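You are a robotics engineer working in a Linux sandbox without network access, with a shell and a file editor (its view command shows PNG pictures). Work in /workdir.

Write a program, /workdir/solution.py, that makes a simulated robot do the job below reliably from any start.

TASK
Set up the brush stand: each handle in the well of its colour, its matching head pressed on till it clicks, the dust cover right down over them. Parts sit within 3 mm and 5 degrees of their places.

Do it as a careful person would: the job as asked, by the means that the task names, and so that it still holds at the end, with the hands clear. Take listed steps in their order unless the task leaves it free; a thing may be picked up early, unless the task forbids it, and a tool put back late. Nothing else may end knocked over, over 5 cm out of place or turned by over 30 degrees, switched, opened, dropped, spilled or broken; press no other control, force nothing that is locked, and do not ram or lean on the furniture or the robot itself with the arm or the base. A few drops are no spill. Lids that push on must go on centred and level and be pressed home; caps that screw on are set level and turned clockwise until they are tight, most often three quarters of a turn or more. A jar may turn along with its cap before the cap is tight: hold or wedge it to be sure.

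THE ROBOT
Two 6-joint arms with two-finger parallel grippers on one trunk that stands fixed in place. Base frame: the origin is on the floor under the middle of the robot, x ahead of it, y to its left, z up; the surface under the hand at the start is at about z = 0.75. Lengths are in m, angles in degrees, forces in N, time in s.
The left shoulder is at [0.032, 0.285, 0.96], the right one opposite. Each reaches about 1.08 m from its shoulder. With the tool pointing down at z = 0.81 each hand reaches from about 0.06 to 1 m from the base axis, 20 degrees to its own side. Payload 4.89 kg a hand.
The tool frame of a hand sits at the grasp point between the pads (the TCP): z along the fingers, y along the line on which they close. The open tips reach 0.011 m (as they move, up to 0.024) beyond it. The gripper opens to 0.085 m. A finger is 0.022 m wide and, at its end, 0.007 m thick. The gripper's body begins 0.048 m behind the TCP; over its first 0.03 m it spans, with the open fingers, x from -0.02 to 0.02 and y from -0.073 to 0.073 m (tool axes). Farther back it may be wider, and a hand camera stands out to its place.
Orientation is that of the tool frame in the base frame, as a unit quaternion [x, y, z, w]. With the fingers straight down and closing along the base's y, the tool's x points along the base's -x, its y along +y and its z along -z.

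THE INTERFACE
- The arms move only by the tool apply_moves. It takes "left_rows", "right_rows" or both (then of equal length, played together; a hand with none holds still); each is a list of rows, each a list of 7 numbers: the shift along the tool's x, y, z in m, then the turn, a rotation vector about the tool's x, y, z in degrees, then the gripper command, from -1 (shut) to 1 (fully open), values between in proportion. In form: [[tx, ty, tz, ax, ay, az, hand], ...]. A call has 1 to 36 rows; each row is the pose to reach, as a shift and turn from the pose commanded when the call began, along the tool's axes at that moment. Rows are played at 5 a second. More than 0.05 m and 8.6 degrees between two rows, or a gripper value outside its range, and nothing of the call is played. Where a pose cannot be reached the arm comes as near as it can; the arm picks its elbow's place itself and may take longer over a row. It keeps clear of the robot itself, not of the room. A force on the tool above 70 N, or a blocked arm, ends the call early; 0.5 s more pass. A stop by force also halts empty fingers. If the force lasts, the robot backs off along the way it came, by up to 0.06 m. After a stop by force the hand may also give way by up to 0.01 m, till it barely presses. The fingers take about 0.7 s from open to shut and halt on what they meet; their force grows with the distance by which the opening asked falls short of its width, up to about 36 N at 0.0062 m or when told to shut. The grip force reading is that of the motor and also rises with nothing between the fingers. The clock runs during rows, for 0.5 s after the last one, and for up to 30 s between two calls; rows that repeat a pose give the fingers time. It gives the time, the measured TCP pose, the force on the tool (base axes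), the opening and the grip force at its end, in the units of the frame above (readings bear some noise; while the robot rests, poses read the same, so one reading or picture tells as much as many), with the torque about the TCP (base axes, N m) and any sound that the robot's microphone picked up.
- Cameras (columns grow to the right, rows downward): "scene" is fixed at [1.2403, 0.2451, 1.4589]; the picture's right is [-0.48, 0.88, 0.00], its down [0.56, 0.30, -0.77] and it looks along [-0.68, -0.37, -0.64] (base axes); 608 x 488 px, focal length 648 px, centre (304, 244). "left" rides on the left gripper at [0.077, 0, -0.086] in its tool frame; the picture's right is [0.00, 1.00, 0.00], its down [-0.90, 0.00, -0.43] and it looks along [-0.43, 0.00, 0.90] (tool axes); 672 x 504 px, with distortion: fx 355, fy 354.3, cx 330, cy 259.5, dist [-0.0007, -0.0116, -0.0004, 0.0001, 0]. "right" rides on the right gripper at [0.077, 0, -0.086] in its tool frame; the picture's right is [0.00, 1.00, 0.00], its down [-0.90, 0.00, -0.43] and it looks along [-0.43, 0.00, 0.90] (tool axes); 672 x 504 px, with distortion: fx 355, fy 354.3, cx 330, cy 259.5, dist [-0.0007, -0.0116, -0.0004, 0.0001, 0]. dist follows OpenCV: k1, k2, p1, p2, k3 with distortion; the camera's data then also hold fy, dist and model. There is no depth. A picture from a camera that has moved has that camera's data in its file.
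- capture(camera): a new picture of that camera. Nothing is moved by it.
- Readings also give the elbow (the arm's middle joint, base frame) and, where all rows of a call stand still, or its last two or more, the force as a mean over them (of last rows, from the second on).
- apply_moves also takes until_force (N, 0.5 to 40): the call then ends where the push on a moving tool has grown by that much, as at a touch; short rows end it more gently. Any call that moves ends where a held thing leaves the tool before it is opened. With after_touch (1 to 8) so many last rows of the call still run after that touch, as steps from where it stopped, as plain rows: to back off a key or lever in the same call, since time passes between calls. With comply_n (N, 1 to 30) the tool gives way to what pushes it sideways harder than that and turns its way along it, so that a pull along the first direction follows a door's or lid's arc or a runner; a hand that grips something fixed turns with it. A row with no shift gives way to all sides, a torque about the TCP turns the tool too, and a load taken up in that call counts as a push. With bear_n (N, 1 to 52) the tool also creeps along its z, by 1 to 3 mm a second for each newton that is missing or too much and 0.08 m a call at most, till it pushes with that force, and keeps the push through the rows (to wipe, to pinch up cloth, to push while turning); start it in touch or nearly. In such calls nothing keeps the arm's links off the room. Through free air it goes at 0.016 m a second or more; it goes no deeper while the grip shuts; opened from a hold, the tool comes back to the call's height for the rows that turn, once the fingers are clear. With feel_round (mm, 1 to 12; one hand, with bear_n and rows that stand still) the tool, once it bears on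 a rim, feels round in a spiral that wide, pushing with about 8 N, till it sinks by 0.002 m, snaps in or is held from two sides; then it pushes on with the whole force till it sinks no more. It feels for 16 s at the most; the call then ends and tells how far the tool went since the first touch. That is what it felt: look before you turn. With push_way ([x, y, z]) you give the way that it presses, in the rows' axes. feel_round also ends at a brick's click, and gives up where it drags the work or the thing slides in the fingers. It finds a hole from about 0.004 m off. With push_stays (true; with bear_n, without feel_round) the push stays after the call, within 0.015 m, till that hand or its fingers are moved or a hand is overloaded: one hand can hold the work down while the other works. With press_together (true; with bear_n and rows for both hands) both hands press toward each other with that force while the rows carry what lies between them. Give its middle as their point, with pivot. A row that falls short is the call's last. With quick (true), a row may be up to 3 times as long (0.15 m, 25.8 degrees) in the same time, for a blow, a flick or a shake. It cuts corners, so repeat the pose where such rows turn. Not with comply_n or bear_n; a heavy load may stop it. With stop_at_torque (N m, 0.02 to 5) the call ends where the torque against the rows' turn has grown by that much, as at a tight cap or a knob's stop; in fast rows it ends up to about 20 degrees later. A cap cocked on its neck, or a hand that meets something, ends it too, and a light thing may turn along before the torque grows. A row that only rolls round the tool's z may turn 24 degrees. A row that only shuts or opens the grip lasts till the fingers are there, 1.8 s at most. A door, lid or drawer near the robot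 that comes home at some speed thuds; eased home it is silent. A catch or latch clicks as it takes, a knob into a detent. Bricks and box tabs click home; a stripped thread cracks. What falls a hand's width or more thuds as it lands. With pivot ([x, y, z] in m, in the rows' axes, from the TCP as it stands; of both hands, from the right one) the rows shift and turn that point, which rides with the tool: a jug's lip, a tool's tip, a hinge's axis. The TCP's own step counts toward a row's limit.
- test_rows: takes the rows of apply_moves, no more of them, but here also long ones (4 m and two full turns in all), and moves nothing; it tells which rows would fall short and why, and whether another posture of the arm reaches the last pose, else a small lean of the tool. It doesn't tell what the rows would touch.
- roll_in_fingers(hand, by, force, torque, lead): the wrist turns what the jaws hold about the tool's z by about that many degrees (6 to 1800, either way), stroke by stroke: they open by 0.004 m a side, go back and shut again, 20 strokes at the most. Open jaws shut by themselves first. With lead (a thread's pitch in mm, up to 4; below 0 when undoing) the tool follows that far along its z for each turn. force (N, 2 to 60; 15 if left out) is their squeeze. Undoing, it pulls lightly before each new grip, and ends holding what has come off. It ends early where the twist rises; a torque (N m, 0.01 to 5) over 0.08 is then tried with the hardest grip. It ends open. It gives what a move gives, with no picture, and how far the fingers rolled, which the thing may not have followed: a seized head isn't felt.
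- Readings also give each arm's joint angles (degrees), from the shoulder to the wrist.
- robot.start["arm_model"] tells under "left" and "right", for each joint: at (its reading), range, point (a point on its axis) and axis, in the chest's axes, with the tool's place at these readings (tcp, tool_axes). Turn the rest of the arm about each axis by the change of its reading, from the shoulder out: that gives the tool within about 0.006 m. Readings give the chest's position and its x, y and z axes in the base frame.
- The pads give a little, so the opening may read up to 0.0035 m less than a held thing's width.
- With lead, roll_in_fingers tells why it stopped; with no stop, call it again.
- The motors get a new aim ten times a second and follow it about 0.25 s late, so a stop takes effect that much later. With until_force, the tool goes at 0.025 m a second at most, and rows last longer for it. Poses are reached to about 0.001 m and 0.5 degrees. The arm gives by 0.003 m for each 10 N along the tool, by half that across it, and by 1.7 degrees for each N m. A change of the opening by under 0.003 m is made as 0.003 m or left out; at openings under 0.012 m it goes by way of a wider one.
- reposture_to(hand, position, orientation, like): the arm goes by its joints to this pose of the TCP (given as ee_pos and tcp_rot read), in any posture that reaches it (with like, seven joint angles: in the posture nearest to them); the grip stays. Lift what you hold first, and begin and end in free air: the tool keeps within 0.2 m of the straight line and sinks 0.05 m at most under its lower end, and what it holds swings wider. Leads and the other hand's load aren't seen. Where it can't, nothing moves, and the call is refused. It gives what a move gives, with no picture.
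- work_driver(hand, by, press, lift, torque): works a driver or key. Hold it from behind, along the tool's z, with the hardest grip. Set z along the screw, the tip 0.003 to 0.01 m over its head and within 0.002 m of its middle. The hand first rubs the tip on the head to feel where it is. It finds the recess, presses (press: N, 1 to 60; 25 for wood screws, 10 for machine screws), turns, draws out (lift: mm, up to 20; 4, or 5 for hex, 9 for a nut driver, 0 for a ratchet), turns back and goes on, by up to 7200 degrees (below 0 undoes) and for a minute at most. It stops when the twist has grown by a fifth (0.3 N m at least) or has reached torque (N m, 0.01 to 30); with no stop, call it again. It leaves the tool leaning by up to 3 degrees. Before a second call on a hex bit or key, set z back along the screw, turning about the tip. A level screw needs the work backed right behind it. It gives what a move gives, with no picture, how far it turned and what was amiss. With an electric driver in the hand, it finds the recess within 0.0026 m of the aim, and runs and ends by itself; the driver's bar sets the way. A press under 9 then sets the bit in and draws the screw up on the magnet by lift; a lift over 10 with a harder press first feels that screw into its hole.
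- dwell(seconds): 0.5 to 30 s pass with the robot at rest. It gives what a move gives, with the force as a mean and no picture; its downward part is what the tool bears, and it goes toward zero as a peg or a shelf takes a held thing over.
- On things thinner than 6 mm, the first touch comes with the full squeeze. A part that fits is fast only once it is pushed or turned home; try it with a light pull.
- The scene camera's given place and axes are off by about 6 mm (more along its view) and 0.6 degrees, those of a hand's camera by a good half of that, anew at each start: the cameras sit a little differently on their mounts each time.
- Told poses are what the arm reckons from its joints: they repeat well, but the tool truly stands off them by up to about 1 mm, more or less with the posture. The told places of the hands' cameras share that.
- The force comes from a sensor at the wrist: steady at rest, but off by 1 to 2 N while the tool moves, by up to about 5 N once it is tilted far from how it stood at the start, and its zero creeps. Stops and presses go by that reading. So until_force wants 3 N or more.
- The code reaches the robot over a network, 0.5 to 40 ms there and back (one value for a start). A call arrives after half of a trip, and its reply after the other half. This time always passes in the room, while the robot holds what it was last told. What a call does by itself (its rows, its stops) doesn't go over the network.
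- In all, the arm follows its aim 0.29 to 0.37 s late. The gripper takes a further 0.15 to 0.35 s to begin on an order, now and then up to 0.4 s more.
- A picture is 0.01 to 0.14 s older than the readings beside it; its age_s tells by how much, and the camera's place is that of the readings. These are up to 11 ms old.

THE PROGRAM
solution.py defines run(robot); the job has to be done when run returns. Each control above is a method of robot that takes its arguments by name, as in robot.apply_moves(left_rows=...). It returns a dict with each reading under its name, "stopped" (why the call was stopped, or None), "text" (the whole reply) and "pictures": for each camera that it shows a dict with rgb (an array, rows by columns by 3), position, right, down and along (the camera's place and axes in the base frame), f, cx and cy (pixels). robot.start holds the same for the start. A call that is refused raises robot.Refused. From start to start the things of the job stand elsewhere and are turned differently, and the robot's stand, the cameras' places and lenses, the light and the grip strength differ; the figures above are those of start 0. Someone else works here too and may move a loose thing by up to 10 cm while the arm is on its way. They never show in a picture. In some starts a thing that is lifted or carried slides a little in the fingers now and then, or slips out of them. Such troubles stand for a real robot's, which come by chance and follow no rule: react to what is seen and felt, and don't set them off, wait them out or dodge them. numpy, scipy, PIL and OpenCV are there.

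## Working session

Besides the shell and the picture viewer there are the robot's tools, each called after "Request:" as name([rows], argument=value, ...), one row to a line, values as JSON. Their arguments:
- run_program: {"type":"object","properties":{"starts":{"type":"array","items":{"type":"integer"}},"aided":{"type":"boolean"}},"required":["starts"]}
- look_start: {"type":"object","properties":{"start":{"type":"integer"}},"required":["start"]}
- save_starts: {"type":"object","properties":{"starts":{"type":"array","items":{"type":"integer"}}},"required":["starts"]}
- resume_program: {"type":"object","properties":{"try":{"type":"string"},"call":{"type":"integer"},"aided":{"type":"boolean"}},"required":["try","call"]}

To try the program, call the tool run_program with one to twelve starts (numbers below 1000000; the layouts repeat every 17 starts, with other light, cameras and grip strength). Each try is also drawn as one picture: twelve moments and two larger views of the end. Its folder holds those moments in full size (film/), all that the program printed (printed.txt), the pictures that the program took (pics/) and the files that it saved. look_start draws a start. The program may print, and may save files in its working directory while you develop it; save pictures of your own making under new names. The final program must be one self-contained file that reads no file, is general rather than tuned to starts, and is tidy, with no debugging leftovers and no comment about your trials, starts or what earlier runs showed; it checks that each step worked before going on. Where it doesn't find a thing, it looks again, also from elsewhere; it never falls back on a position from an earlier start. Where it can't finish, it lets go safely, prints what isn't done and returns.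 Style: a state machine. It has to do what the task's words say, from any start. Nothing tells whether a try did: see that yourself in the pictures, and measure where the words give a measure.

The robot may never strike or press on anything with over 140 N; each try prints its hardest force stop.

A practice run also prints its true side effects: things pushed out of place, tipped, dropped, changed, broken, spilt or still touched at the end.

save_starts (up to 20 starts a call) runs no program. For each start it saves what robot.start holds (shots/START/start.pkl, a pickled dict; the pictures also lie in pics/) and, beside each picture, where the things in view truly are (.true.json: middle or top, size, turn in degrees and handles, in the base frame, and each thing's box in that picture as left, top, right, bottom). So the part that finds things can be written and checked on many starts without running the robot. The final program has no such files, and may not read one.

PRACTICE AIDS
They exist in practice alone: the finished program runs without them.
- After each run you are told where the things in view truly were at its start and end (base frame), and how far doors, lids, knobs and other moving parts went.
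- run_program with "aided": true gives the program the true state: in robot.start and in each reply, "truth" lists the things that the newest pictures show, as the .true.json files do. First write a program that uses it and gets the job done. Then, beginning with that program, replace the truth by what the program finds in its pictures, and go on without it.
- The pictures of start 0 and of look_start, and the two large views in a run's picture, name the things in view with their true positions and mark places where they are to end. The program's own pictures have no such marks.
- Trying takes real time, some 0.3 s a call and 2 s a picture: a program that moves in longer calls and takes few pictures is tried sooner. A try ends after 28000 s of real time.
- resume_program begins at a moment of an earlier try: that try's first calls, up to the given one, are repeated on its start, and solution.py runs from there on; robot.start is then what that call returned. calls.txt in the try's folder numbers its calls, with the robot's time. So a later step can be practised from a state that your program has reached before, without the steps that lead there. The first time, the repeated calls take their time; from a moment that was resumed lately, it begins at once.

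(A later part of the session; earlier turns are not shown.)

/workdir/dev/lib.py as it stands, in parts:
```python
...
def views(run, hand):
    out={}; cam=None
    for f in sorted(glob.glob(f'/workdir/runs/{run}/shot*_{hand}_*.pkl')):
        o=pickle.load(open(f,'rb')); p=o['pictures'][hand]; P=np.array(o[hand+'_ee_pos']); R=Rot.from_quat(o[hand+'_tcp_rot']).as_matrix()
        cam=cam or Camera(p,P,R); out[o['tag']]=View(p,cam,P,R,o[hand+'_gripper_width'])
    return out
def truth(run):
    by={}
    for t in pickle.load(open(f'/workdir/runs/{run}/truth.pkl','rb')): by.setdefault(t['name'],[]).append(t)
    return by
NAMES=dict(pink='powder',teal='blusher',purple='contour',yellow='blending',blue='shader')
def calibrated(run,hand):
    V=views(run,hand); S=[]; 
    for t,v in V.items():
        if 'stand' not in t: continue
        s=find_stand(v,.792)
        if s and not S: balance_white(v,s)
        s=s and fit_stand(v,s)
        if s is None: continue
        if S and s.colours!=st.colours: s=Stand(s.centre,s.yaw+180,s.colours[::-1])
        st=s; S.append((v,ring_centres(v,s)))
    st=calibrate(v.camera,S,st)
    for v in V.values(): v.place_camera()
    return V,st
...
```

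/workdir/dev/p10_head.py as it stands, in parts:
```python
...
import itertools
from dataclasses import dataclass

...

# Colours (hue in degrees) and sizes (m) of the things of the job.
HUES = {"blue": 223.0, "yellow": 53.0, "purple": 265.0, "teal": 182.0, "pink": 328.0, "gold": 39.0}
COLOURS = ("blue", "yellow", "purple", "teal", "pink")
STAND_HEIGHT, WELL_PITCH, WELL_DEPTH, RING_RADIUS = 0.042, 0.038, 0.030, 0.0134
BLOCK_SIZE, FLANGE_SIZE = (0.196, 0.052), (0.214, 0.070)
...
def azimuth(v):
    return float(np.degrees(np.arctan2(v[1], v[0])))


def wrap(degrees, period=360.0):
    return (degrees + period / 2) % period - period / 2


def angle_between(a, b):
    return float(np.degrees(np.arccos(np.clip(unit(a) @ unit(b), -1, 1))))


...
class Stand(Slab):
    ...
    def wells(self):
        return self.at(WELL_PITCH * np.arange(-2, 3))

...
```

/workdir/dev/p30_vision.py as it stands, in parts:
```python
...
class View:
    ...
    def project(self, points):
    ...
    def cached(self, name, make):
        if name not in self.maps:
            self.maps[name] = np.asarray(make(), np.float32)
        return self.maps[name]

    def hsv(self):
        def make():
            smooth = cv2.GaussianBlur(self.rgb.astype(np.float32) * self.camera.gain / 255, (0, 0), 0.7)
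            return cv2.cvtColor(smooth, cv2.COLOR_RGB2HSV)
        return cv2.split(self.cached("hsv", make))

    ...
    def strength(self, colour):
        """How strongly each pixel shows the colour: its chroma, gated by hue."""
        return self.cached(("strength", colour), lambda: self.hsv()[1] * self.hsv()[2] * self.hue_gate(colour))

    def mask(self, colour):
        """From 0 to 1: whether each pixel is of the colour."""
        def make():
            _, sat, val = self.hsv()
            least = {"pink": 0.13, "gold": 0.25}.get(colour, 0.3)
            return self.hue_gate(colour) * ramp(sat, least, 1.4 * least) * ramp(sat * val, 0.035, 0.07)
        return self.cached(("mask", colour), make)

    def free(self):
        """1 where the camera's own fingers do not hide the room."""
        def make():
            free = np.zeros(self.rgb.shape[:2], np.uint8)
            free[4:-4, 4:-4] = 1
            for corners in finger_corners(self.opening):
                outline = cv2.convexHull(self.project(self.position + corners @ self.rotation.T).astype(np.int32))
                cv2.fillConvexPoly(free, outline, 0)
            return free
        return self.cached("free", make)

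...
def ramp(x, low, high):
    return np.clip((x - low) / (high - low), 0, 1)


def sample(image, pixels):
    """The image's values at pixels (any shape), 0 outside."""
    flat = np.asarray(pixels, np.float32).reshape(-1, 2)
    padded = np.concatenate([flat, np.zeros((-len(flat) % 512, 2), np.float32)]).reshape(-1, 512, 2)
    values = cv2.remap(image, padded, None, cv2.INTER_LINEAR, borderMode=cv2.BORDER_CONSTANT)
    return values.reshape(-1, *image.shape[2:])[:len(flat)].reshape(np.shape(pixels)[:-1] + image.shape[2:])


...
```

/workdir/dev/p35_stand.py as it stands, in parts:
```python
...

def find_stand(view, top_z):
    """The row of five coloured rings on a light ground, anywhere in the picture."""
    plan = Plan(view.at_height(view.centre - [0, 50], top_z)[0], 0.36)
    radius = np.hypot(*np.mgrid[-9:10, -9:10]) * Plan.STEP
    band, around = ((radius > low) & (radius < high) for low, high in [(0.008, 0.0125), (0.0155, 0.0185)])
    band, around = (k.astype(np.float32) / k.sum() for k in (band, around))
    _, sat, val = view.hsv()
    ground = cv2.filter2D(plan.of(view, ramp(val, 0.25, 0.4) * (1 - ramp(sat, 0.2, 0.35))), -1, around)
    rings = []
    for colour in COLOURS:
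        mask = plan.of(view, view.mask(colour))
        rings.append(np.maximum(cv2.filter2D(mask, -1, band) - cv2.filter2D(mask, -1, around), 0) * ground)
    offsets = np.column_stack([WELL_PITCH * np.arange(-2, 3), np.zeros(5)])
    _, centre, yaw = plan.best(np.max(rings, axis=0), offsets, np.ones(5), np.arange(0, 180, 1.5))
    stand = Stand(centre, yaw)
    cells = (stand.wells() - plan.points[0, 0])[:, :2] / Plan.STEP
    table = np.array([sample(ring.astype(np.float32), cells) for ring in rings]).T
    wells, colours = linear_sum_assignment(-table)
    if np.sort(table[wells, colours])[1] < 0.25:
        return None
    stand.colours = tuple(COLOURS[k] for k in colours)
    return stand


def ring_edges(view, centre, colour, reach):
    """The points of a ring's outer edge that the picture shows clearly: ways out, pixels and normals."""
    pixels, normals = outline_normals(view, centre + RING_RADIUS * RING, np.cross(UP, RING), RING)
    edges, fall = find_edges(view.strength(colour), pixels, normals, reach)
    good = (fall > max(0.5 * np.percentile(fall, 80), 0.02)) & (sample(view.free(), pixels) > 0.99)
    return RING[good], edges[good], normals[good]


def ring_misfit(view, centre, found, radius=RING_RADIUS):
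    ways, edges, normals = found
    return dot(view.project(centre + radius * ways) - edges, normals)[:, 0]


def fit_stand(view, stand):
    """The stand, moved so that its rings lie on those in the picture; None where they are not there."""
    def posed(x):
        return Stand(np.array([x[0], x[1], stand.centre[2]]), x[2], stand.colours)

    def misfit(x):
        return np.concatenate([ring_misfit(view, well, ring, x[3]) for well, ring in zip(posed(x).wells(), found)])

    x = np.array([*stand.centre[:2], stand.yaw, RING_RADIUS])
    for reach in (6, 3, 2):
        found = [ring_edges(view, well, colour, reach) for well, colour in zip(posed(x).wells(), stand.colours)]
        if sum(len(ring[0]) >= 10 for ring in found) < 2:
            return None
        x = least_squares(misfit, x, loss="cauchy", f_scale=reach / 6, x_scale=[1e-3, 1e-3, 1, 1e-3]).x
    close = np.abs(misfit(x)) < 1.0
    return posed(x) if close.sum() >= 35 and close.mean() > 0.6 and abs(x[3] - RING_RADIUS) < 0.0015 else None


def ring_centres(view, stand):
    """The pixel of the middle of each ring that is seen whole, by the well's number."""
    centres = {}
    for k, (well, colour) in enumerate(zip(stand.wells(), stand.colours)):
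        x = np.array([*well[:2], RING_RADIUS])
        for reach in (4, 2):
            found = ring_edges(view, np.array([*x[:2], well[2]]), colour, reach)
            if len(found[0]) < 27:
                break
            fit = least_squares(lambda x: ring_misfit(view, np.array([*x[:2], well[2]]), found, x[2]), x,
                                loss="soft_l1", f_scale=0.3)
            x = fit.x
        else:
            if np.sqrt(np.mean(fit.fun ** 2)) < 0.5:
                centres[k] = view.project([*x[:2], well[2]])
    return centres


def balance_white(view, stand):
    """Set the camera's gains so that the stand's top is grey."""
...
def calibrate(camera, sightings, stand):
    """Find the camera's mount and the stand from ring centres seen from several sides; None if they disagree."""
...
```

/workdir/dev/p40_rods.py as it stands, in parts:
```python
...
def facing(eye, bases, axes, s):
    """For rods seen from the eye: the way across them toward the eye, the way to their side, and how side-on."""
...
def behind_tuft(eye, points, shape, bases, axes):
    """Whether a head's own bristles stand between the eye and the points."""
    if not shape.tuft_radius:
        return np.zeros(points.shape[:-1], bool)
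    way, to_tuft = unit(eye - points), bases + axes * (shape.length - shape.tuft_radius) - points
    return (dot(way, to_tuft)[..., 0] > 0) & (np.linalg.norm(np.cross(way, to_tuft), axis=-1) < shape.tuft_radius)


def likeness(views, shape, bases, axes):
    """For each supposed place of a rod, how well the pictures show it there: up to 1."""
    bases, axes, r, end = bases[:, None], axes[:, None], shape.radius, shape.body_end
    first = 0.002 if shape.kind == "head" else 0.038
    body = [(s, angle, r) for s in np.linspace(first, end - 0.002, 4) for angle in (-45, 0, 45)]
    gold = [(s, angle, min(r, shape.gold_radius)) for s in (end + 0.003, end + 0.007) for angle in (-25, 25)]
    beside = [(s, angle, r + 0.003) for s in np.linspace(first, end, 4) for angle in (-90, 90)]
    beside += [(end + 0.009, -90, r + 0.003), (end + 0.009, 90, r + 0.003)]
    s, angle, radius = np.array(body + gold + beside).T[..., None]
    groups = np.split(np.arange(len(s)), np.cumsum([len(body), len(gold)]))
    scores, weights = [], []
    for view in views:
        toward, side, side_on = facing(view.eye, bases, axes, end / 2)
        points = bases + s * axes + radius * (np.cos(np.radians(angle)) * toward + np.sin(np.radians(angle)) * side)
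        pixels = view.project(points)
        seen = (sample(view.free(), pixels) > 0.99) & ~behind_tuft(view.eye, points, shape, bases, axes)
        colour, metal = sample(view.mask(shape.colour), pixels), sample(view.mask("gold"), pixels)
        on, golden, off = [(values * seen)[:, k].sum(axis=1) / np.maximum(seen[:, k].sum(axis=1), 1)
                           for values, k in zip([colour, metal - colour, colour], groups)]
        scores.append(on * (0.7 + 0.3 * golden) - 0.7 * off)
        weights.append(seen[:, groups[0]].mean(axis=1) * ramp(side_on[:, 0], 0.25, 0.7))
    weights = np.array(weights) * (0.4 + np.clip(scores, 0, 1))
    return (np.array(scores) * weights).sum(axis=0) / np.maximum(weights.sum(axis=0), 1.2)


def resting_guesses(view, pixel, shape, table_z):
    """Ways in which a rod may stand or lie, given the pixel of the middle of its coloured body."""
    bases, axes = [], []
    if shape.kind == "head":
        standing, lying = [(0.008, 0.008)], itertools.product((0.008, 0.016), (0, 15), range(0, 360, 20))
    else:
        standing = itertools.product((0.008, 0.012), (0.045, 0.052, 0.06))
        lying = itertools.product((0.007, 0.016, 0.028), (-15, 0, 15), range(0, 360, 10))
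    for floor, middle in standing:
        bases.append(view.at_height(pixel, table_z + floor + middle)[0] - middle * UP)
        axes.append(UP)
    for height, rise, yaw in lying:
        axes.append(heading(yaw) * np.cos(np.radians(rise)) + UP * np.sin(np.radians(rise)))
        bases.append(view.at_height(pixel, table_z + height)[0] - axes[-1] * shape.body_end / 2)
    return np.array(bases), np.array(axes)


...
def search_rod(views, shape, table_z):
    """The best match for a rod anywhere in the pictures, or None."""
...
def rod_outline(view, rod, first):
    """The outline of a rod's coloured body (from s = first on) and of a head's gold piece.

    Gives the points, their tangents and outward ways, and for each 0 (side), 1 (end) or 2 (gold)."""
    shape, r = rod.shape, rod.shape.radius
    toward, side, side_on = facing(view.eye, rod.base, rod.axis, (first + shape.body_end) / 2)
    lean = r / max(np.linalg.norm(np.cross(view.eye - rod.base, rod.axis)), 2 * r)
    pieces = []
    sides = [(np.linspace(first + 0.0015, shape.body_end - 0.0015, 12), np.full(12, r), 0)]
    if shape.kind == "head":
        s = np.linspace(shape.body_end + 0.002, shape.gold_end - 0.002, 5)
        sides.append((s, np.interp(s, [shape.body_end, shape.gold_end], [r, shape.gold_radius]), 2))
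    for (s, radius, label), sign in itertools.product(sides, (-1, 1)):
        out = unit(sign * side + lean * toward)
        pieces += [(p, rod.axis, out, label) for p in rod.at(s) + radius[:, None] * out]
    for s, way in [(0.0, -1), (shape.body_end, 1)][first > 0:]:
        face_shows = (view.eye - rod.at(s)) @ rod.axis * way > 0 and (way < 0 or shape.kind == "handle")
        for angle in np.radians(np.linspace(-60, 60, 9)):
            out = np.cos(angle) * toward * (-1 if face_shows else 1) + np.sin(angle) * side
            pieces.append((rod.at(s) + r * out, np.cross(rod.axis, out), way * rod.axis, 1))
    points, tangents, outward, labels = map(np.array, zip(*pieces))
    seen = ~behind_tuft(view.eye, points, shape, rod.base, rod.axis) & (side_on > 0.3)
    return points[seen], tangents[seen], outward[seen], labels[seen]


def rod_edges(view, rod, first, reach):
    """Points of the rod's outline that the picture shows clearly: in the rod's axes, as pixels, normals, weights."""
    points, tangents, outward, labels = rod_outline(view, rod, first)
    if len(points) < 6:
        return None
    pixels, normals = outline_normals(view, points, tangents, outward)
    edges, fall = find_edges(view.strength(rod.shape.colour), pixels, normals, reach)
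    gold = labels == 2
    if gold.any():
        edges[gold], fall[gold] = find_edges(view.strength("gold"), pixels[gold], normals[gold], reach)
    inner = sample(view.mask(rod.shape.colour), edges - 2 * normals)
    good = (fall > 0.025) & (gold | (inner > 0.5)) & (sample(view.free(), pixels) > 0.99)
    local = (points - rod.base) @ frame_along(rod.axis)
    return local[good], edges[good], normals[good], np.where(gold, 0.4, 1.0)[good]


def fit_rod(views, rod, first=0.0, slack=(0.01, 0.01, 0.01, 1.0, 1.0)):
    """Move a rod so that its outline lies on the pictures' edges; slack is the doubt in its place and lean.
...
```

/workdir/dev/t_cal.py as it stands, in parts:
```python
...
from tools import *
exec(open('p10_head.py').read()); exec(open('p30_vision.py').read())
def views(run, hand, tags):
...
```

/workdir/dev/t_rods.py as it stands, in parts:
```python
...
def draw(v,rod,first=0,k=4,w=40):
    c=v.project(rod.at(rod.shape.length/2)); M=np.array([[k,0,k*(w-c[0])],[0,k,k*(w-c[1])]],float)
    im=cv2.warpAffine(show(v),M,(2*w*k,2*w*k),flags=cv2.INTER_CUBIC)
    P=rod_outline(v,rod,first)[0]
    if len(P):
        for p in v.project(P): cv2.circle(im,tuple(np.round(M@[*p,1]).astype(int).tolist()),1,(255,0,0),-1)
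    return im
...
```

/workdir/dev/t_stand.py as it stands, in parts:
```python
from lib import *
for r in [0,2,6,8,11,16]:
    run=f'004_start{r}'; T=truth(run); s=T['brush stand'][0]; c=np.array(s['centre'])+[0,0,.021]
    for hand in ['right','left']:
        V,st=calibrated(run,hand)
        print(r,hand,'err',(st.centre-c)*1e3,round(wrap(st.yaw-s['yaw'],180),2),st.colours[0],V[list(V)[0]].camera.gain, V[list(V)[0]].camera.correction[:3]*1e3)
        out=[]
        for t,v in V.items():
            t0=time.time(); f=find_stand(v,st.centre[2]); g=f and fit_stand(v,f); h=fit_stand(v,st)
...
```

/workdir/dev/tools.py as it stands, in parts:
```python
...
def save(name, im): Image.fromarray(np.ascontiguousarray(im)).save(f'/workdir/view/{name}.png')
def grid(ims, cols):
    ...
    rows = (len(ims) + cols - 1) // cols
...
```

View /workdir/view/g1.png

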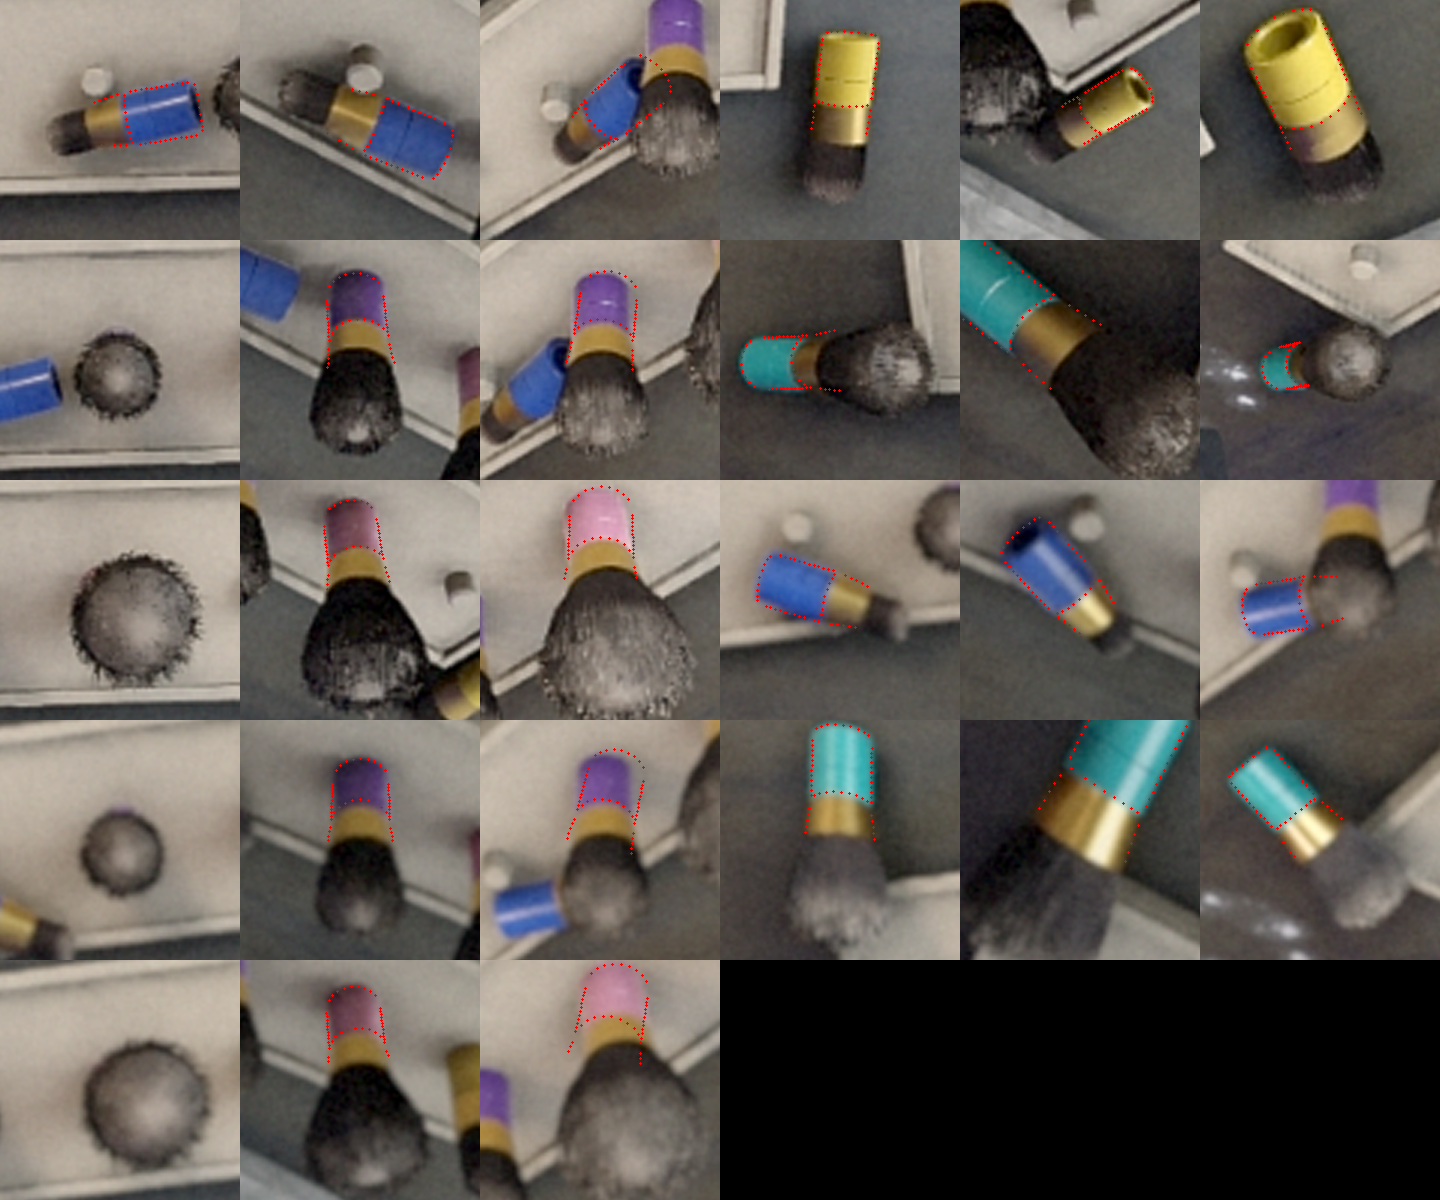

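```bash
cd /workdir/dev; cat > t2.py <<'E'
from t_rods import *
ims=[]
for r,c in [(16,'purple'),(16,'pink'),(16,'yellow'),(0,'yellow')]:
    run=f'004_start{r}'; T=truth(run); V,st=calibrated(run,'right'); W=[V[t] for t in ['heads_b','heads_c']]
    t=T[NAMES[c]+' brush head'][0]; rod=Rod(HEADS[c],np.array([*t['centre'][:2],.7578]),UP)
    print(likeness(W,rod.shape,rod.base[None],rod.axis[None]))
    for v in W:
        k=6;w=25
        im=draw(v,rod,k=k,w=w); cc=v.project(rod.at(rod.shape.length/2)); M=np.array([[k,0,k*(w-cc[0])],[0,k,k*(w-cc[1])]],float)
        e=rod_edges(v,rod,0,3)
        s=cv2.warpAffine(np.dstack([v.strength(c)*3,v.strength('gold')*3,v.mask(c)]),M,(2*w*k,2*w*k),flags=cv2.INTER_NEAREST); s=np.clip(s*255,0,255).astype(np.uint8)
        for p in e[1]: cv2.circle(im,tuple(np.round(M@[*p,1]).astype(int).tolist()),2,(0,255,0),-1)
        ims+=[im,s]
        for ss in (.009,.023):
            tw=facing(v.eye,rod.base,rod.axis,ss)[0]; print(r,c,ss,sample(v.maps['hsv'],v.project(rod.at(ss)+.007*tw)[None]))
save('g1',grid(ims,4))
E
python3 t2.py
```

```text
[0.61]
16 purple 0.009 [[270.15   0.55   0.19]]
16 purple 0.023 [[38.84  0.75  0.41]]
16 purple 0.009 [[269.57   0.59   0.44]]
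16 purple 0.023 [[37.57  0.76  0.56]]
[0.72]
16 pink 0.009 [[344.49   0.47   0.28]]
16 pink 0.023 [[38.73  0.76  0.42]]
16 pink 0.009 [[341.24   0.37   0.69]]
16 pink 0.023 [[36.62  0.72  0.58]]
[0.35]
16 yellow 0.009 [[40.21  0.75  0.29]]
16 yellow 0.023 [[37.2   0.76  0.42]]
16 yellow 0.009 [[48.07  0.76  0.68]]
16 yellow 0.023 [[38.41  0.74  0.58]]
[0.42]
0 yellow 0.009 [[41.42  0.7   0.42]]
0 yellow 0.023 [[37.69  0.73  0.6 ]]
0 yellow 0.009 [[48.46  0.72  0.8 ]]
0 yellow 0.023 [[39.06  0.69  0.64]]
```

View /workdir/view/g1.png

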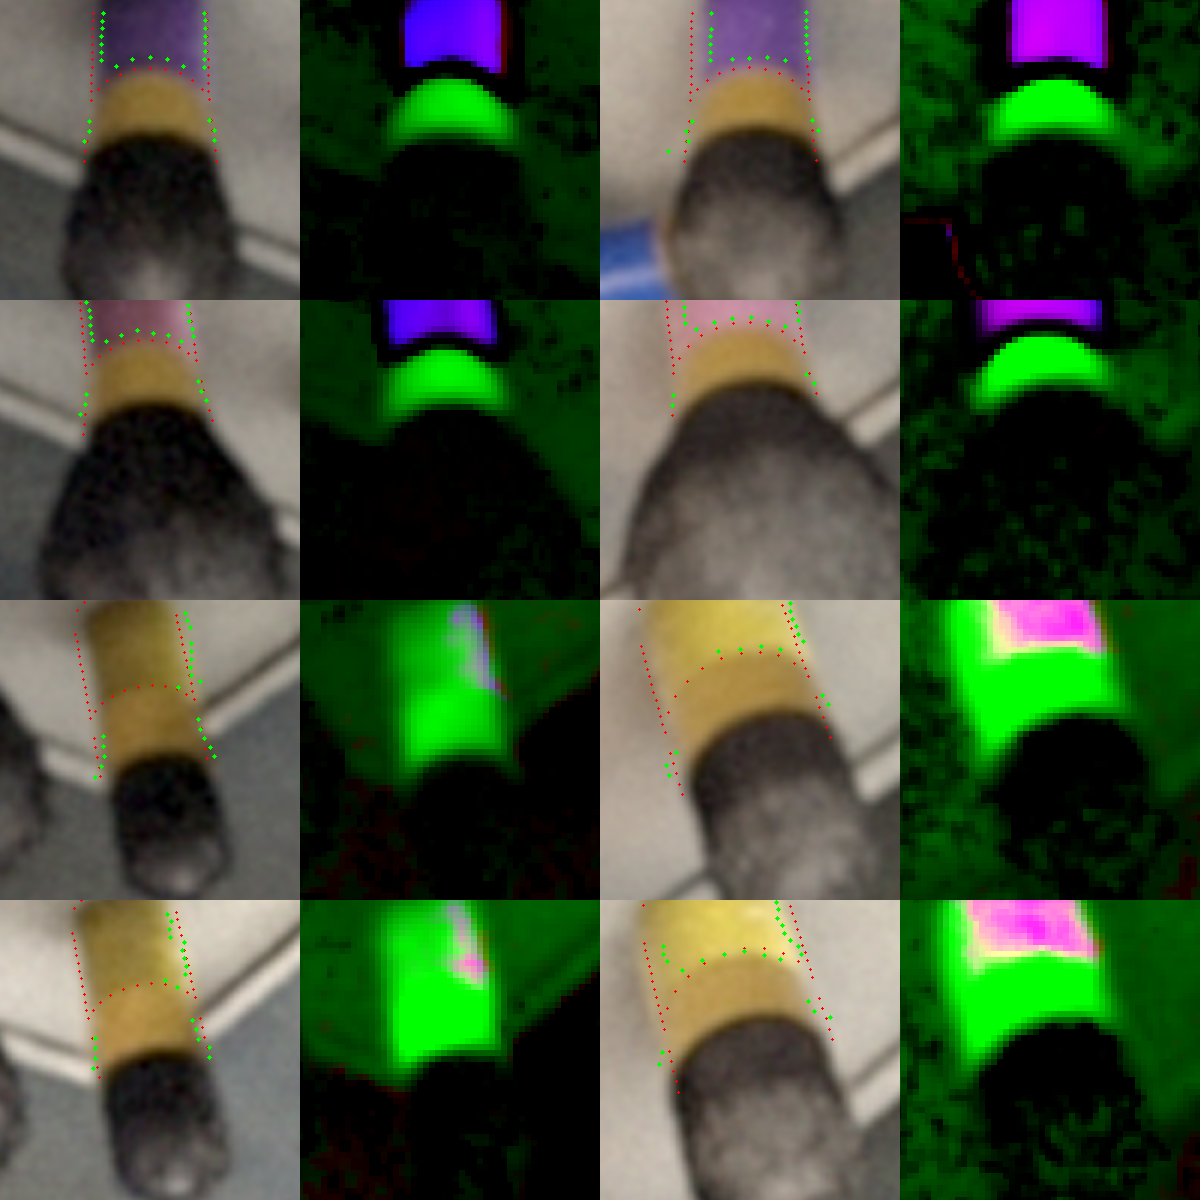

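```bash
cd /workdir/dev; python3 - <<'E'
import re
s=open('p30_vision.py').read()
a=s.index('    def hsv(self):'); b=s.index('    def free(self):')
s=s[:a]+'''    def balanced(self):
        return self.cached("rgb", lambda: cv2.GaussianBlur(self.rgb * self.camera.gain / 255, (0, 0), 0.7))

    def hsv(self):
        return cv2.split(self.cached("hsv", lambda: cv2.cvtColor(self.balanced(), cv2.COLOR_RGB2HSV)))

    def strength(self, colour):
        """Each pixel's chroma in the colour's direction; being linear, it has its edges in their true places."""
        weights = np.cos(np.radians(TINTS[colour].edge_hue - np.array([0, 120, 240], np.float32)))
        return self.cached(("strength", colour), lambda: self.balanced() @ weights)

    def mask(self, colour):
        """From 0 to 1: whether each pixel is of the colour."""
        def make():
            tint, (hue, sat, val) = TINTS[colour], self.hsv()
            return (np.exp(-(wrap(hue - tint.hue) / tint.width) ** 4)
                    * ramp(sat, tint.saturation, 1.4 * tint.saturation) * ramp(sat * val, 0.035, 0.07))
        return self.cached(("mask", colour), make)

'''+s[b:]
open('p30_vision.py','w').write(s)
s=open('p10_head.py').read()
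s=s.replace('''# Colours (hue in degrees) and sizes (m) of the things of the job.
HUES = {"blue": 223.0, "yellow": 53.0, "purple": 265.0, "teal": 182.0, "pink": 328.0, "gold": 39.0}
COLOURS = ("blue", "yellow", "purple", "teal", "pink")
''','''# Colours of the things of the job. Yellow is wide enough to take in gold, which it resembles in warm light.
Tint = namedtuple("Tint", "hue width saturation edge_hue")
TINTS = {"blue": Tint(222, 19, 0.3, 222), "yellow": Tint(48, 19, 0.36, 48), "purple": Tint(268, 20, 0.28, 268),
         "teal": Tint(178, 22, 0.3, 182), "pink": Tint(332, 27, 0.13, 310), "gold": Tint(35, 9, 0.36, 39)}
COLOURS = ("blue", "yellow", "purple", "teal", "pink")

# Their sizes, in m.
''').replace("from dataclasses import dataclass","from collections import namedtuple\nfrom dataclasses import dataclass")
open('p10_head.py','w').write(s)
s=open('p40_rods.py').read()
a=s.index('def likeness'); b=s.index('def resting_guesses')
s=s[:a]+'''def likeness(views, shape, bases, axes):
    """For each supposed place of a rod, how well the pictures show it there: up to 1."""
    bases, axes, r, end = bases[:, None], axes[:, None], shape.radius, shape.body_end
    first = 0.002 if shape.kind == "head" else 0.038
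    body = [(s, angle, r) for s in np.linspace(first, end - 0.002, 4) for angle in (-45, 0, 45)]
    gold = [(s, angle, min(r, shape.gold_radius)) for s in (end + 0.003, end + 0.008) for angle in (-25, 25)]
    beside = [(s, angle, r + 0.003) for s in np.linspace(first, end, 4) for angle in (-90, 90)]
    beyond = [(shape.gold_end + 0.005, angle, r) for angle in (-30, 0, 30)]
    if shape.kind == "head":
        beyond += [(-0.006, angle, r) for angle in (-60, 60, 0)]
    s, angle, radius = np.array(body + gold + beside + beyond).T[..., None]
    body, gold, beside, beyond = np.split(np.arange(len(s)), np.cumsum([len(body), len(gold), len(beside)]))
    scores, weights = [], []
    for view in views:
        toward, side, side_on = facing(view.eye, bases, axes, end / 2)
        points = bases + s * axes + radius * (np.cos(np.radians(angle)) * toward + np.sin(np.radians(angle)) * side)
        pixels = view.project(points)
        seen = (sample(view.free(), pixels) > 0.99) & ~behind_tuft(view.eye, points, shape, bases, axes)

        def share(colour, group):
            values = sample(view.mask(colour), pixels[:, group]) * seen[:, group]
            return values.sum(axis=1) / np.maximum(seen[:, group].sum(axis=1), 1)

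        capped = 0.25 * share("yellow", gold) + 0.15 * (share("gold", gold) - share("gold", body))
        scores.append(share(shape.colour, body) * (0.6 + capped)
                      - 0.6 * share(shape.colour, beside) - 0.4 * share(shape.colour, beyond))
        weights.append(seen[:, body].mean(axis=1) * ramp(side_on[:, 0], 0.25, 0.7))
    weights = np.array(weights) * (0.4 + np.clip(scores, 0, 1))
    return (np.array(scores) * weights).sum(axis=0) / np.maximum(weights.sum(axis=0), 1.2)


'''+s[b:]
s=s.replace('''    for s, way in [(0.0, -1), (shape.body_end, 1)][first > 0:]:
''','''    merges = shape.kind == "head" and shape.colour == "yellow"
    for s, way in [(0.0, -1), (shape.gold_end if merges else shape.body_end, 1)][first > 0:]:
''')
s=s.replace('''    good = (fall > 0.025) & (gold | (inner > 0.5))''','''    good = (fall > 0.02) & (gold | (inner > 0.5))''').replace("edges - 2 * normals","edges - 2.5 * normals")
open('p40_rods.py','w').write(s)
E
python3 t_stand.py | grep right; python3 t_rods.py
```

```text
0 right err [ 0.19 -0.38  0.44] -0.27 blue [1.06 0.99 0.96] [ 4.69  3.15 -2.36]
2 right err [-0.22 -0.36 -0.62] -0.17 blue [1.04 1.   0.96] [ 1.42 -0.66 -2.14]
6 right err [ 0.6  -0.05  0.2 ] 0.19 blue [1.07 1.   0.95] [2.57 1.36 3.23]
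8 right err [ 1.84 -2.19  1.1 ] -0.05 blue [1.03 1.   0.98] [ 6.    0.05 -9.21]
11 right err [-0.27 -0.1  -0.94] -0.34 pink [1.1  0.99 0.92] [ 1.96 -0.53 -4.8 ]
16 right err [ 0.04 -0.17 -0.41] 0.53 blue [1.07 1.   0.94] [ 3.1  -3.07 -4.21]
0 blue   like 0.89 err [-0.33  0.18  1.57] base z 0.7591 tilt 2.9 / 0 az -160 moved 1.0 3.3 sd 0.96 t 0.4
0 yellow like 0.90 err [-0.67 -0.56  1.17] base z 0.7587 tilt 2.2 / 0 az 171 moved 2.0 3.2 sd 0.80 t 0.2
0 purple like 0.79 err [-1.42  0.11  1.54] base z 0.7591 tilt 3.1 / 0 az -152 moved 0.7 3.2 sd 0.74 t 0.3
0 teal   like 0.85 err [-1.28  0.32  1.73] base z 0.7593 tilt 3.7 / 0 az 172 moved 1.4 3.3 sd 1.00 t 0.2
0 pink   like 0.84 err [-1.23 -0.87  1.18] base z 0.7592 tilt 1.5 / 0 az -151 moved 0.4 2.7 sd 0.89 t 0.2
2 blue   like 0.88 err [-0.12 -1.38 -0.61] base z 0.7644 tilt 90.0 / 95 az -78 moved 0.5 5.7 sd 0.72 t 0.4
2 yellow like 0.86 err [-0.11 -0.27 -0.26] base z 0.7563 tilt 89.0 / 89 az 0 moved 2.2 12.3 sd 0.56 t 0.2
2 purple like 0.84 err [-0.85 -0.48  0.46] base z 0.7580 tilt 2.1 / 0 az -164 moved 0.2 2.8 sd 0.71 t 0.3
2 teal   like 0.83 err [-0.53 -0.16 -0.84] base z 0.7556 tilt 69.6 / 69 az 94 moved 0.8 2.2 sd 0.84 t 0.2
2 pink   like 0.88 err [-1.03 -0.74 -0.17] base z 0.7579 tilt 2.4 / 0 az -138 moved 0.4 3.1 sd 0.76 t 0.2
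6 blue   like 0.96 err [ 0.54  0.01 -0.21] base z 0.7660 tilt 93.2 / 95 az -87 moved 0.2 9.5 sd 0.55 t 0.4
6 yellow like 0.88 err [-0.36 -0.27  0.92] base z 0.7561 tilt 85.6 / 89 az 95 moved 1.6 9.9 sd 0.55 t 0.2
6 purple like 0.88 err [0.02 0.05 0.93] base z 0.7584 tilt 1.8 / 0 az -151 moved 0.4 2.8 sd 0.73 t 0.3
6 teal   like 0.92 err [-0.53  0.34  0.8 ] base z 0.7583 tilt 1.6 / 0 az 158 moved 1.5 4.0 sd 0.65 t 0.2
6 pink   like 0.95 err [-0.69 -0.15  0.46] base z 0.7585 tilt 1.8 / 0 az -130 moved 0.6 2.0 sd 0.69 t 0.2
8 blue   like 0.83 err [-1.42 -3.45  6.96] base z 0.7645 tilt 3.9 / 0 az -146 moved 4.0 6.2 sd 1.02 t 0.4
8 yellow like 0.79 err [ 1.29 -4.13  5.24] base z 0.7628 tilt 3.4 / 0 az -136 moved 1.8 2.8 sd 1.31 t 0.2
8 purple like 0.73 err [ 2.84 -1.26  1.17] base z 0.7591 tilt 10.5 / 0 az 40 moved 0.8 12.5 sd 1.24 t 0.3
8 teal   like 0.80 err [ 1.96 -3.43  0.81] base z 0.7573 tilt 67.4 / 67 az -168 moved 1.2 6.0 sd 1.26 t 0.2
8 pink   like 0.76 err [-0.28 -5.63  5.55] base z 0.7637 tilt 5.0 / 0 az -121 moved 4.0 5.9 sd 1.17 t 0.2
11 blue   like 0.85 err [-0.11 -0.12 -0.99] base z 0.7577 tilt 94.7 / 95 az -17 moved 0.8 14.7 sd 0.34 t 0.4
11 yellow like 0.90 err [-0.2   0.34 -0.55] base z 0.7559 tilt 88.7 / 89 az -77 moved 1.5 9.0 sd 0.60 t 0.2
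11 purple like 0.81 err [-1.59 -0.06  0.47] base z 0.7580 tilt 2.9 / 0 az -155 moved 0.4 2.0 sd 0.91 t 0.3
11 teal   like 0.74 err [-0.21  0.78 -0.24] base z 0.7557 tilt 81.5 / 83 az 117 moved 5.8 11.8 sd 0.61 t 0.2
11 pink   like 0.92 err [-0.42  0.   -0.81] base z 0.7561 tilt 80.3 / 79 az 20 moved 1.9 11.0 sd 0.38 t 0.2
16 blue   like 0.84 err [-0.04  0.83 -0.05] base z 0.7637 tilt 83.7 / 87 az 73 moved 0.8 10.9 sd 0.66 t 0.4
16 yellow like 0.89 err [-0.89  0.7   1.71] base z 0.7592 tilt 2.6 / 0 az -169 moved 1.2 2.7 sd 0.87 t 0.2
16 purple like 0.74 err [-0.03  0.25  1.22] base z 0.7588 tilt 3.7 / 0 az -141 moved 0.5 2.9 sd 1.01 t 0.3
16 teal   like 0.89 err [0.79 0.97 0.23] base z 0.7558 tilt 65.5 / 66 az 3 moved 2.0 15.1 sd 0.37 t 0.2
16 pink   like 0.80 err [-0.87 -0.37  1.5 ] base z 0.7595 tilt 2.4 / 0 az -136 moved 0.7 4.7 sd 0.94 t 0.2
```

```bash
cd /workdir/dev; cat > t2.py <<'E'
from lib import *
for r in [8,6]:
  run=f'004_start{r}'; V=views(run,'right'); S=[]
  for t,v in V.items():
    if 'stand' not in t: continue
    s=find_stand(v,.792)
    if s and not S: balance_white(v,s)
    s2=s and fit_stand(v,s)
    if s2 is None: print(t,s,None); continue
    c=ring_centres(v,s2); S.append((v,c)); print(t,s2.centre*1e3,round(s2.yaw,2),s2.colours[0],list(c))
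  st=calibrate(v.camera,S,s2); print(st, v.camera.correction*1e3)
  for v,c in S: print([ (k,(v.project(st.wells()[k])-p).round(2).tolist()) for k,p in c.items()])
E
python3 t2.py; grep -n "stand" ../runs/004_start8/printed.txt | head; cat ../runs/004_start8/printed.txt | head -20
```

```text
stand_a [765.43 -25.29 792.  ] 94.81 blue [1, 2, 3]
stand_b [768.37 -25.37 792.  ] 94.55 blue [0, 1, 2, 3, 4]
stand_c Stand(centre=array([ 0.77, -0.02,  0.79]), yaw=94.5, colours=('blue', 'yellow', 'purple', 'teal', 'pink')) None
stand_d Stand(centre=array([ 0.76, -0.03,  0.79]), yaw=94.5, colours=('blue', 'yellow', 'purple', 'teal', 'pink')) None
stand_e Stand(centre=array([ 0.77, -0.02,  0.79]), yaw=94.5, colours=('blue', 'yellow', 'purple', 'teal', 'pink')) NoneTraceback (most recent call last):
  File "/workdir/dev/t2.py", line 11, in <module>
    st=calibrate(v.camera,S,s2); print(st, v.camera.correction*1e3)
  File "/workdir/dev/p35_stand.py", line 100, in calibrate
    start = np.concatenate([camera.correction, stand.centre, [stand.yaw]])
                                               ^^^^^^^^^^^^
AttributeError: 'NoneType' object has no attribute 'centre'
```

```bash
cd /workdir/dev; python3 - <<'E'
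s=open('p35_stand.py').read()
a=s.index('def fit_stand'); b=s.index('def ring_centres')
s=s[:a]+'''def fit_stand(view, stand, height_slack=1e-5):
    """The stand, moved so that its rings lie on those in the picture; None where they are not there."""
    def posed(x):
        return Stand(x[:3], x[3], stand.colours)

    def misfit(x):
        rings = [ring_misfit(view, well, ring, x[4]) for well, ring in zip(posed(x).wells(), found)]
        return np.concatenate(rings + [[0.1 * (x[2] - stand.centre[2]) / height_slack]])

    x = np.array([*stand.centre, stand.yaw, RING_RADIUS])
    for reach in (6, 4, 2):
        found = [ring_edges(view, well, colour, reach) for well, colour in zip(posed(x).wells(), stand.colours)]
        if sum(len(ring[0]) >= 10 for ring in found) < 2:
            return None
        x = least_squares(misfit, x, loss="cauchy", f_scale=reach / 5, x_scale=[1e-3, 1e-3, 1e-3, 1, 1e-3]).x
    close = np.abs(misfit(x)) < 1.0
    return posed(x) if close.sum() >= 35 and close.mean() > 0.6 and abs(x[4] - RING_RADIUS) < 0.0015 else None


'''+s[b:]
s=s.replace('''def find_stand(view, top_z):
    """The row of five coloured rings on a light ground, anywhere in the picture."""''','''def find_stand(view, top_z, least_rings=5):
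    """The row of five coloured rings on a light ground, anywhere in the picture."""''').replace("if np.sort(table[wells, colours])[1] < 0.25:","if np.sum(table[wells, colours] > 0.2) < least_rings:")
open('p35_stand.py','w').write(s)
s=open('lib.py').read().replace("s=s and fit_stand(v,s)","s=s and fit_stand(v,s,0.01)"); open('lib.py','w').write(s)
E
python3 t_stand.py | grep -A1 right | grep -v '^--'; python3 t_rods.py | grep '^8'
cat > t_handles.py <<'E'
from t_rods import *
ims=[]
for r in [0,2,6,8,11,16]:
    run=f'004_start{r}'; T=truth(run); V,st=calibrated(run,'left'); W=[V[t] for t in ['handles_a','handles_b']]
    H=dict(zip(['purple','pink','yellow','blue','teal'],sorted([np.array(t['centre']) for t in T['brush handle']],key=lambda p:p[1])))
    for c in COLOURS:
        t0=time.time(); rod=search_rod(W,HANDLES[c],.75)
        if rod is None: print(r,c,'NOT FOUND'); continue
        sc=likeness(W,rod.shape,rod.base[None],rod.axis[None])[0]
        f=fit_rod(W,rod,.036)
        if f is None: print(r,c,'NO FIT',sc); continue
        g,sd=f
        print(r,c.ljust(6),'like %.2f'%sc,'err',(g.at(g.shape.length/2)-H[c])*1e3,'tilt %.1f'%angle_between(g.axis,UP),'az %.0f'%azimuth(g.axis),'moved %.1f %.1f'%(np.linalg.norm(g.at(.05)-rod.at(.05))*1e3,angle_between(g.axis,rod.axis)),'sd %.2f'%(sd*1e3),'t %.1f'%(time.time()-t0))
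        if r in(0,11): ims+=[draw(v,g,.036,k=2,w=75) for v in W]
save('g1',grid(ims,5))
E
python3 t_handles.py
```

```text
0 right err [ 0.19 -0.37  0.43] -0.27 blue [1.06 0.99 0.96] [ 4.69  3.2  -2.35]
     surveyR:0.7/0.7 heads_a:-/0.5 heads_b:-/0.6 heads_c:-/0.9 stand_a:0.0/0.0 stand_b:0.0/0.0 stand_c:0.1/0.1 stand_d:0.1/0.1 stand_e:0.1/0.1 0.18
2 right err [-0.22 -0.37 -0.59] -0.15 blue [1.04 1.   0.96] [ 1.4  -0.67 -2.16]
     surveyR:0.8/0.8 heads_a:-/1.1 heads_b:1.3/1.3 heads_c:-/0.1 stand_a:0.1/0.1 stand_b:0.1/0.1 stand_c:0.2/0.2 stand_d:0.2/0.2 stand_e:0.2/0.2 0.16
6 right err [ 0.62 -0.13 -0.25] 0.1 blue [1.07 1.   0.95] [3.5  1.47 3.98]
     surveyR:0.7/0.7 heads_a:-/0.6 heads_b:-/0.8 heads_c:-/- stand_a:0.1/0.1 stand_b:0.1/0.1 stand_c:0.1/0.1 stand_d:0.1/0.1 stand_e:0.1/0.1 0.16
8 right err [0.26 0.06 0.21] -0.22 blue [1.03 1.   0.98] [ 6.86  2.36 -9.38]
     surveyR:2.1/2.1 heads_a:-/2.0 heads_b:-/3.6 heads_c:-/- stand_a:0.1/0.1 stand_b:0.2/0.2 stand_c:0.2/0.2 stand_d:0.2/0.2 stand_e:0.1/0.1 0.17
8 blue   like 0.89 err [-0.66 -0.58  1.26] base z 0.7588 tilt 2.7 / 0 az -169 moved 0.9 4.4 sd 0.82 t 0.3
8 yellow like 0.89 err [ 0.49 -0.39  0.46] base z 0.7580 tilt 2.1 / 0 az 171 moved 2.5 3.5 sd 0.71 t 0.2
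8 purple like 0.81 err [-0.49 -0.51  1.11] base z 0.7586 tilt 2.8 / 0 az -171 moved 0.8 3.2 sd 0.84 t 0.3
8 teal   like 0.85 err [-0.22 -1.23  0.53] base z 0.7570 tilt 67.5 / 67 az -168 moved 1.6 1.1 sd 0.87 t 0.2
8 pink   like 0.90 err [-0.24 -0.54  0.58] base z 0.7586 tilt 1.8 / 0 az -167 moved 0.5 1.6 sd 0.99 t 0.2
0 blue NO FIT 0.9531769943797455
0 yellow like 0.96 err [ 0.61 -0.02  7.52] tilt 1.6 az 170 moved 2.7 3.2 sd 1.48 t 0.2
0 purple like 0.95 err [-1.24 -0.03  4.5 ] tilt 1.2 az 123 moved 1.4 2.9 sd 30.00 t 0.1
0 teal   like 0.91 err [1.53 0.84 5.56] tilt 2.1 az -159 moved 1.0 3.0 sd 30.00 t 0.2
0 pink   like 0.94 err [-0.84 -0.27  5.12] tilt 0.3 az 168 moved 1.0 2.4 sd 30.00 t 0.2
2 blue   like 0.94 err [ 1.77 -6.67  0.39] tilt 1.9 az 180 moved 1.6 1.0 sd 1.45 t 0.2
2 yellow like 0.88 err [-1.14 -7.6   1.57] tilt 1.4 az 143 moved 1.7 1.5 sd 1.07 t 0.2
2 purple like 0.92 err [-5.03 -6.34  4.82] tilt 1.2 az 110 moved 0.9 1.7 sd 1.72 t 0.1
2 teal   like 0.91 err [ 2.93 -5.06 -1.01] tilt 1.3 az -174 moved 0.9 1.6 sd 1.67 t 0.1
2 pink   like 0.90 err [-3.05 -7.03  2.86] tilt 0.4 az 84 moved 0.4 0.7 sd 1.62 t 0.2
6 blue   like 0.96 err [ 1.61  1.59 -0.18] tilt 2.0 az -167 moved 1.1 3.3 sd 30.00 t 0.2
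6 yellow like 0.96 err [0.86 1.26 2.43] tilt 1.2 az 167 moved 2.5 2.3 sd 1.47 t 0.2
6 purple like 0.96 err [ 0.65  0.73 -0.18] tilt 0.3 az 104 moved 1.8 1.3 sd 30.00 t 0.2
6 teal   like 0.92 err [ 0.22  1.49 -3.01] tilt 0.7 az -146 moved 3.4 1.9 sd 1.78 t 0.2
6 pink   like 0.93 err [0.9  1.21 0.39] tilt 0.1 az -164 moved 1.3 1.1 sd 30.00 t 0.2
8 blue NO FIT 0.921663044068743
8 yellow like 0.96 err [0.25 0.76 5.92] tilt 1.3 az 161 moved 2.6 2.3 sd 1.46 t 0.2
8 purple like 0.94 err [-1.22  0.68  0.46] tilt 1.0 az 96 moved 3.9 2.5 sd 1.61 t 0.2
8 teal   like 0.91 err [1.4  1.89 3.31] tilt 3.0 az -157 moved 1.5 3.8 sd 30.00 t 0.2
8 pink   like 0.94 err [-0.91  1.4   4.13] tilt 0.9 az 130 moved 1.5 1.6 sd 30.00 t 0.2
11 blue   like 0.95 err [ 1.94 -0.29  4.55] tilt 2.2 az -174 moved 0.9 3.9 sd 30.00 t 0.2
11 yellow like 0.95 err [ 1.47 -0.87  1.97] tilt 1.3 az 160 moved 3.7 2.9 sd 1.19 t 0.3
11 purple like 0.95 err [ 1.29 -1.63  4.13] tilt 1.6 az 133 moved 1.5 3.8 sd 30.00 t 0.1
11 teal   like 0.93 err [1.93 0.31 5.3 ] tilt 1.8 az -161 moved 1.0 2.6 sd 30.00 t 0.2
11 pink   like 0.94 err [ 0.5  -0.97  5.73] tilt 0.6 az 167 moved 1.1 1.3 sd 30.00 t 0.2
16 blue   like 0.94 err [ 1.55 -0.34  0.41] tilt 2.2 az -175 moved 0.8 3.5 sd 30.00 t 0.2
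16 yellow like 0.95 err [ 0.25 -0.66  4.15] tilt 1.2 az 145 moved 2.9 2.5 sd 1.64 t 0.2
16 purple like 0.95 err [-1.03 -1.53  2.4 ] tilt 0.5 az 53 moved 3.0 1.7 sd 30.00 t 0.1
16 teal   like 0.93 err [1.3  0.1  0.79] tilt 1.8 az -159 moved 1.2 3.2 sd 30.00 t 0.2
16 pink   like 0.92 err [-0.54 -1.52  1.68] tilt 0.3 az 105 moved 1.5 1.6 sd 30.00 t 0.2Traceback (most recent call last):
  File "/workdir/dev/t_stand.py", line 5, in <module>
    V,st=calibrated(run,hand)
         ~~~~~~~~~~^^^^^^^^^^
  File "/workdir/dev/lib.py", line 27, in calibrated
    st=calibrate(v.camera,S,st)
                            ^^
UnboundLocalError: cannot access local variable 'st' where it is not associated with a value
Traceback (most recent call last):
  File "/workdir/dev/t_rods.py", line 12, in <module>
    run=f'004_start{r}'; T=truth(run); V,st=calibrated(run,'right'); W=[V[t] for t in ['heads_a','heads_b','heads_c']]
                                            ~~~~~~~~~~^^^^^^^^^^^^^
  File "/workdir/dev/lib.py", line 27, in calibrated
    st=calibrate(v.camera,S,st)
                            ^^
UnboundLocalError: cannot access local variable 'st' where it is not associated with a value
```

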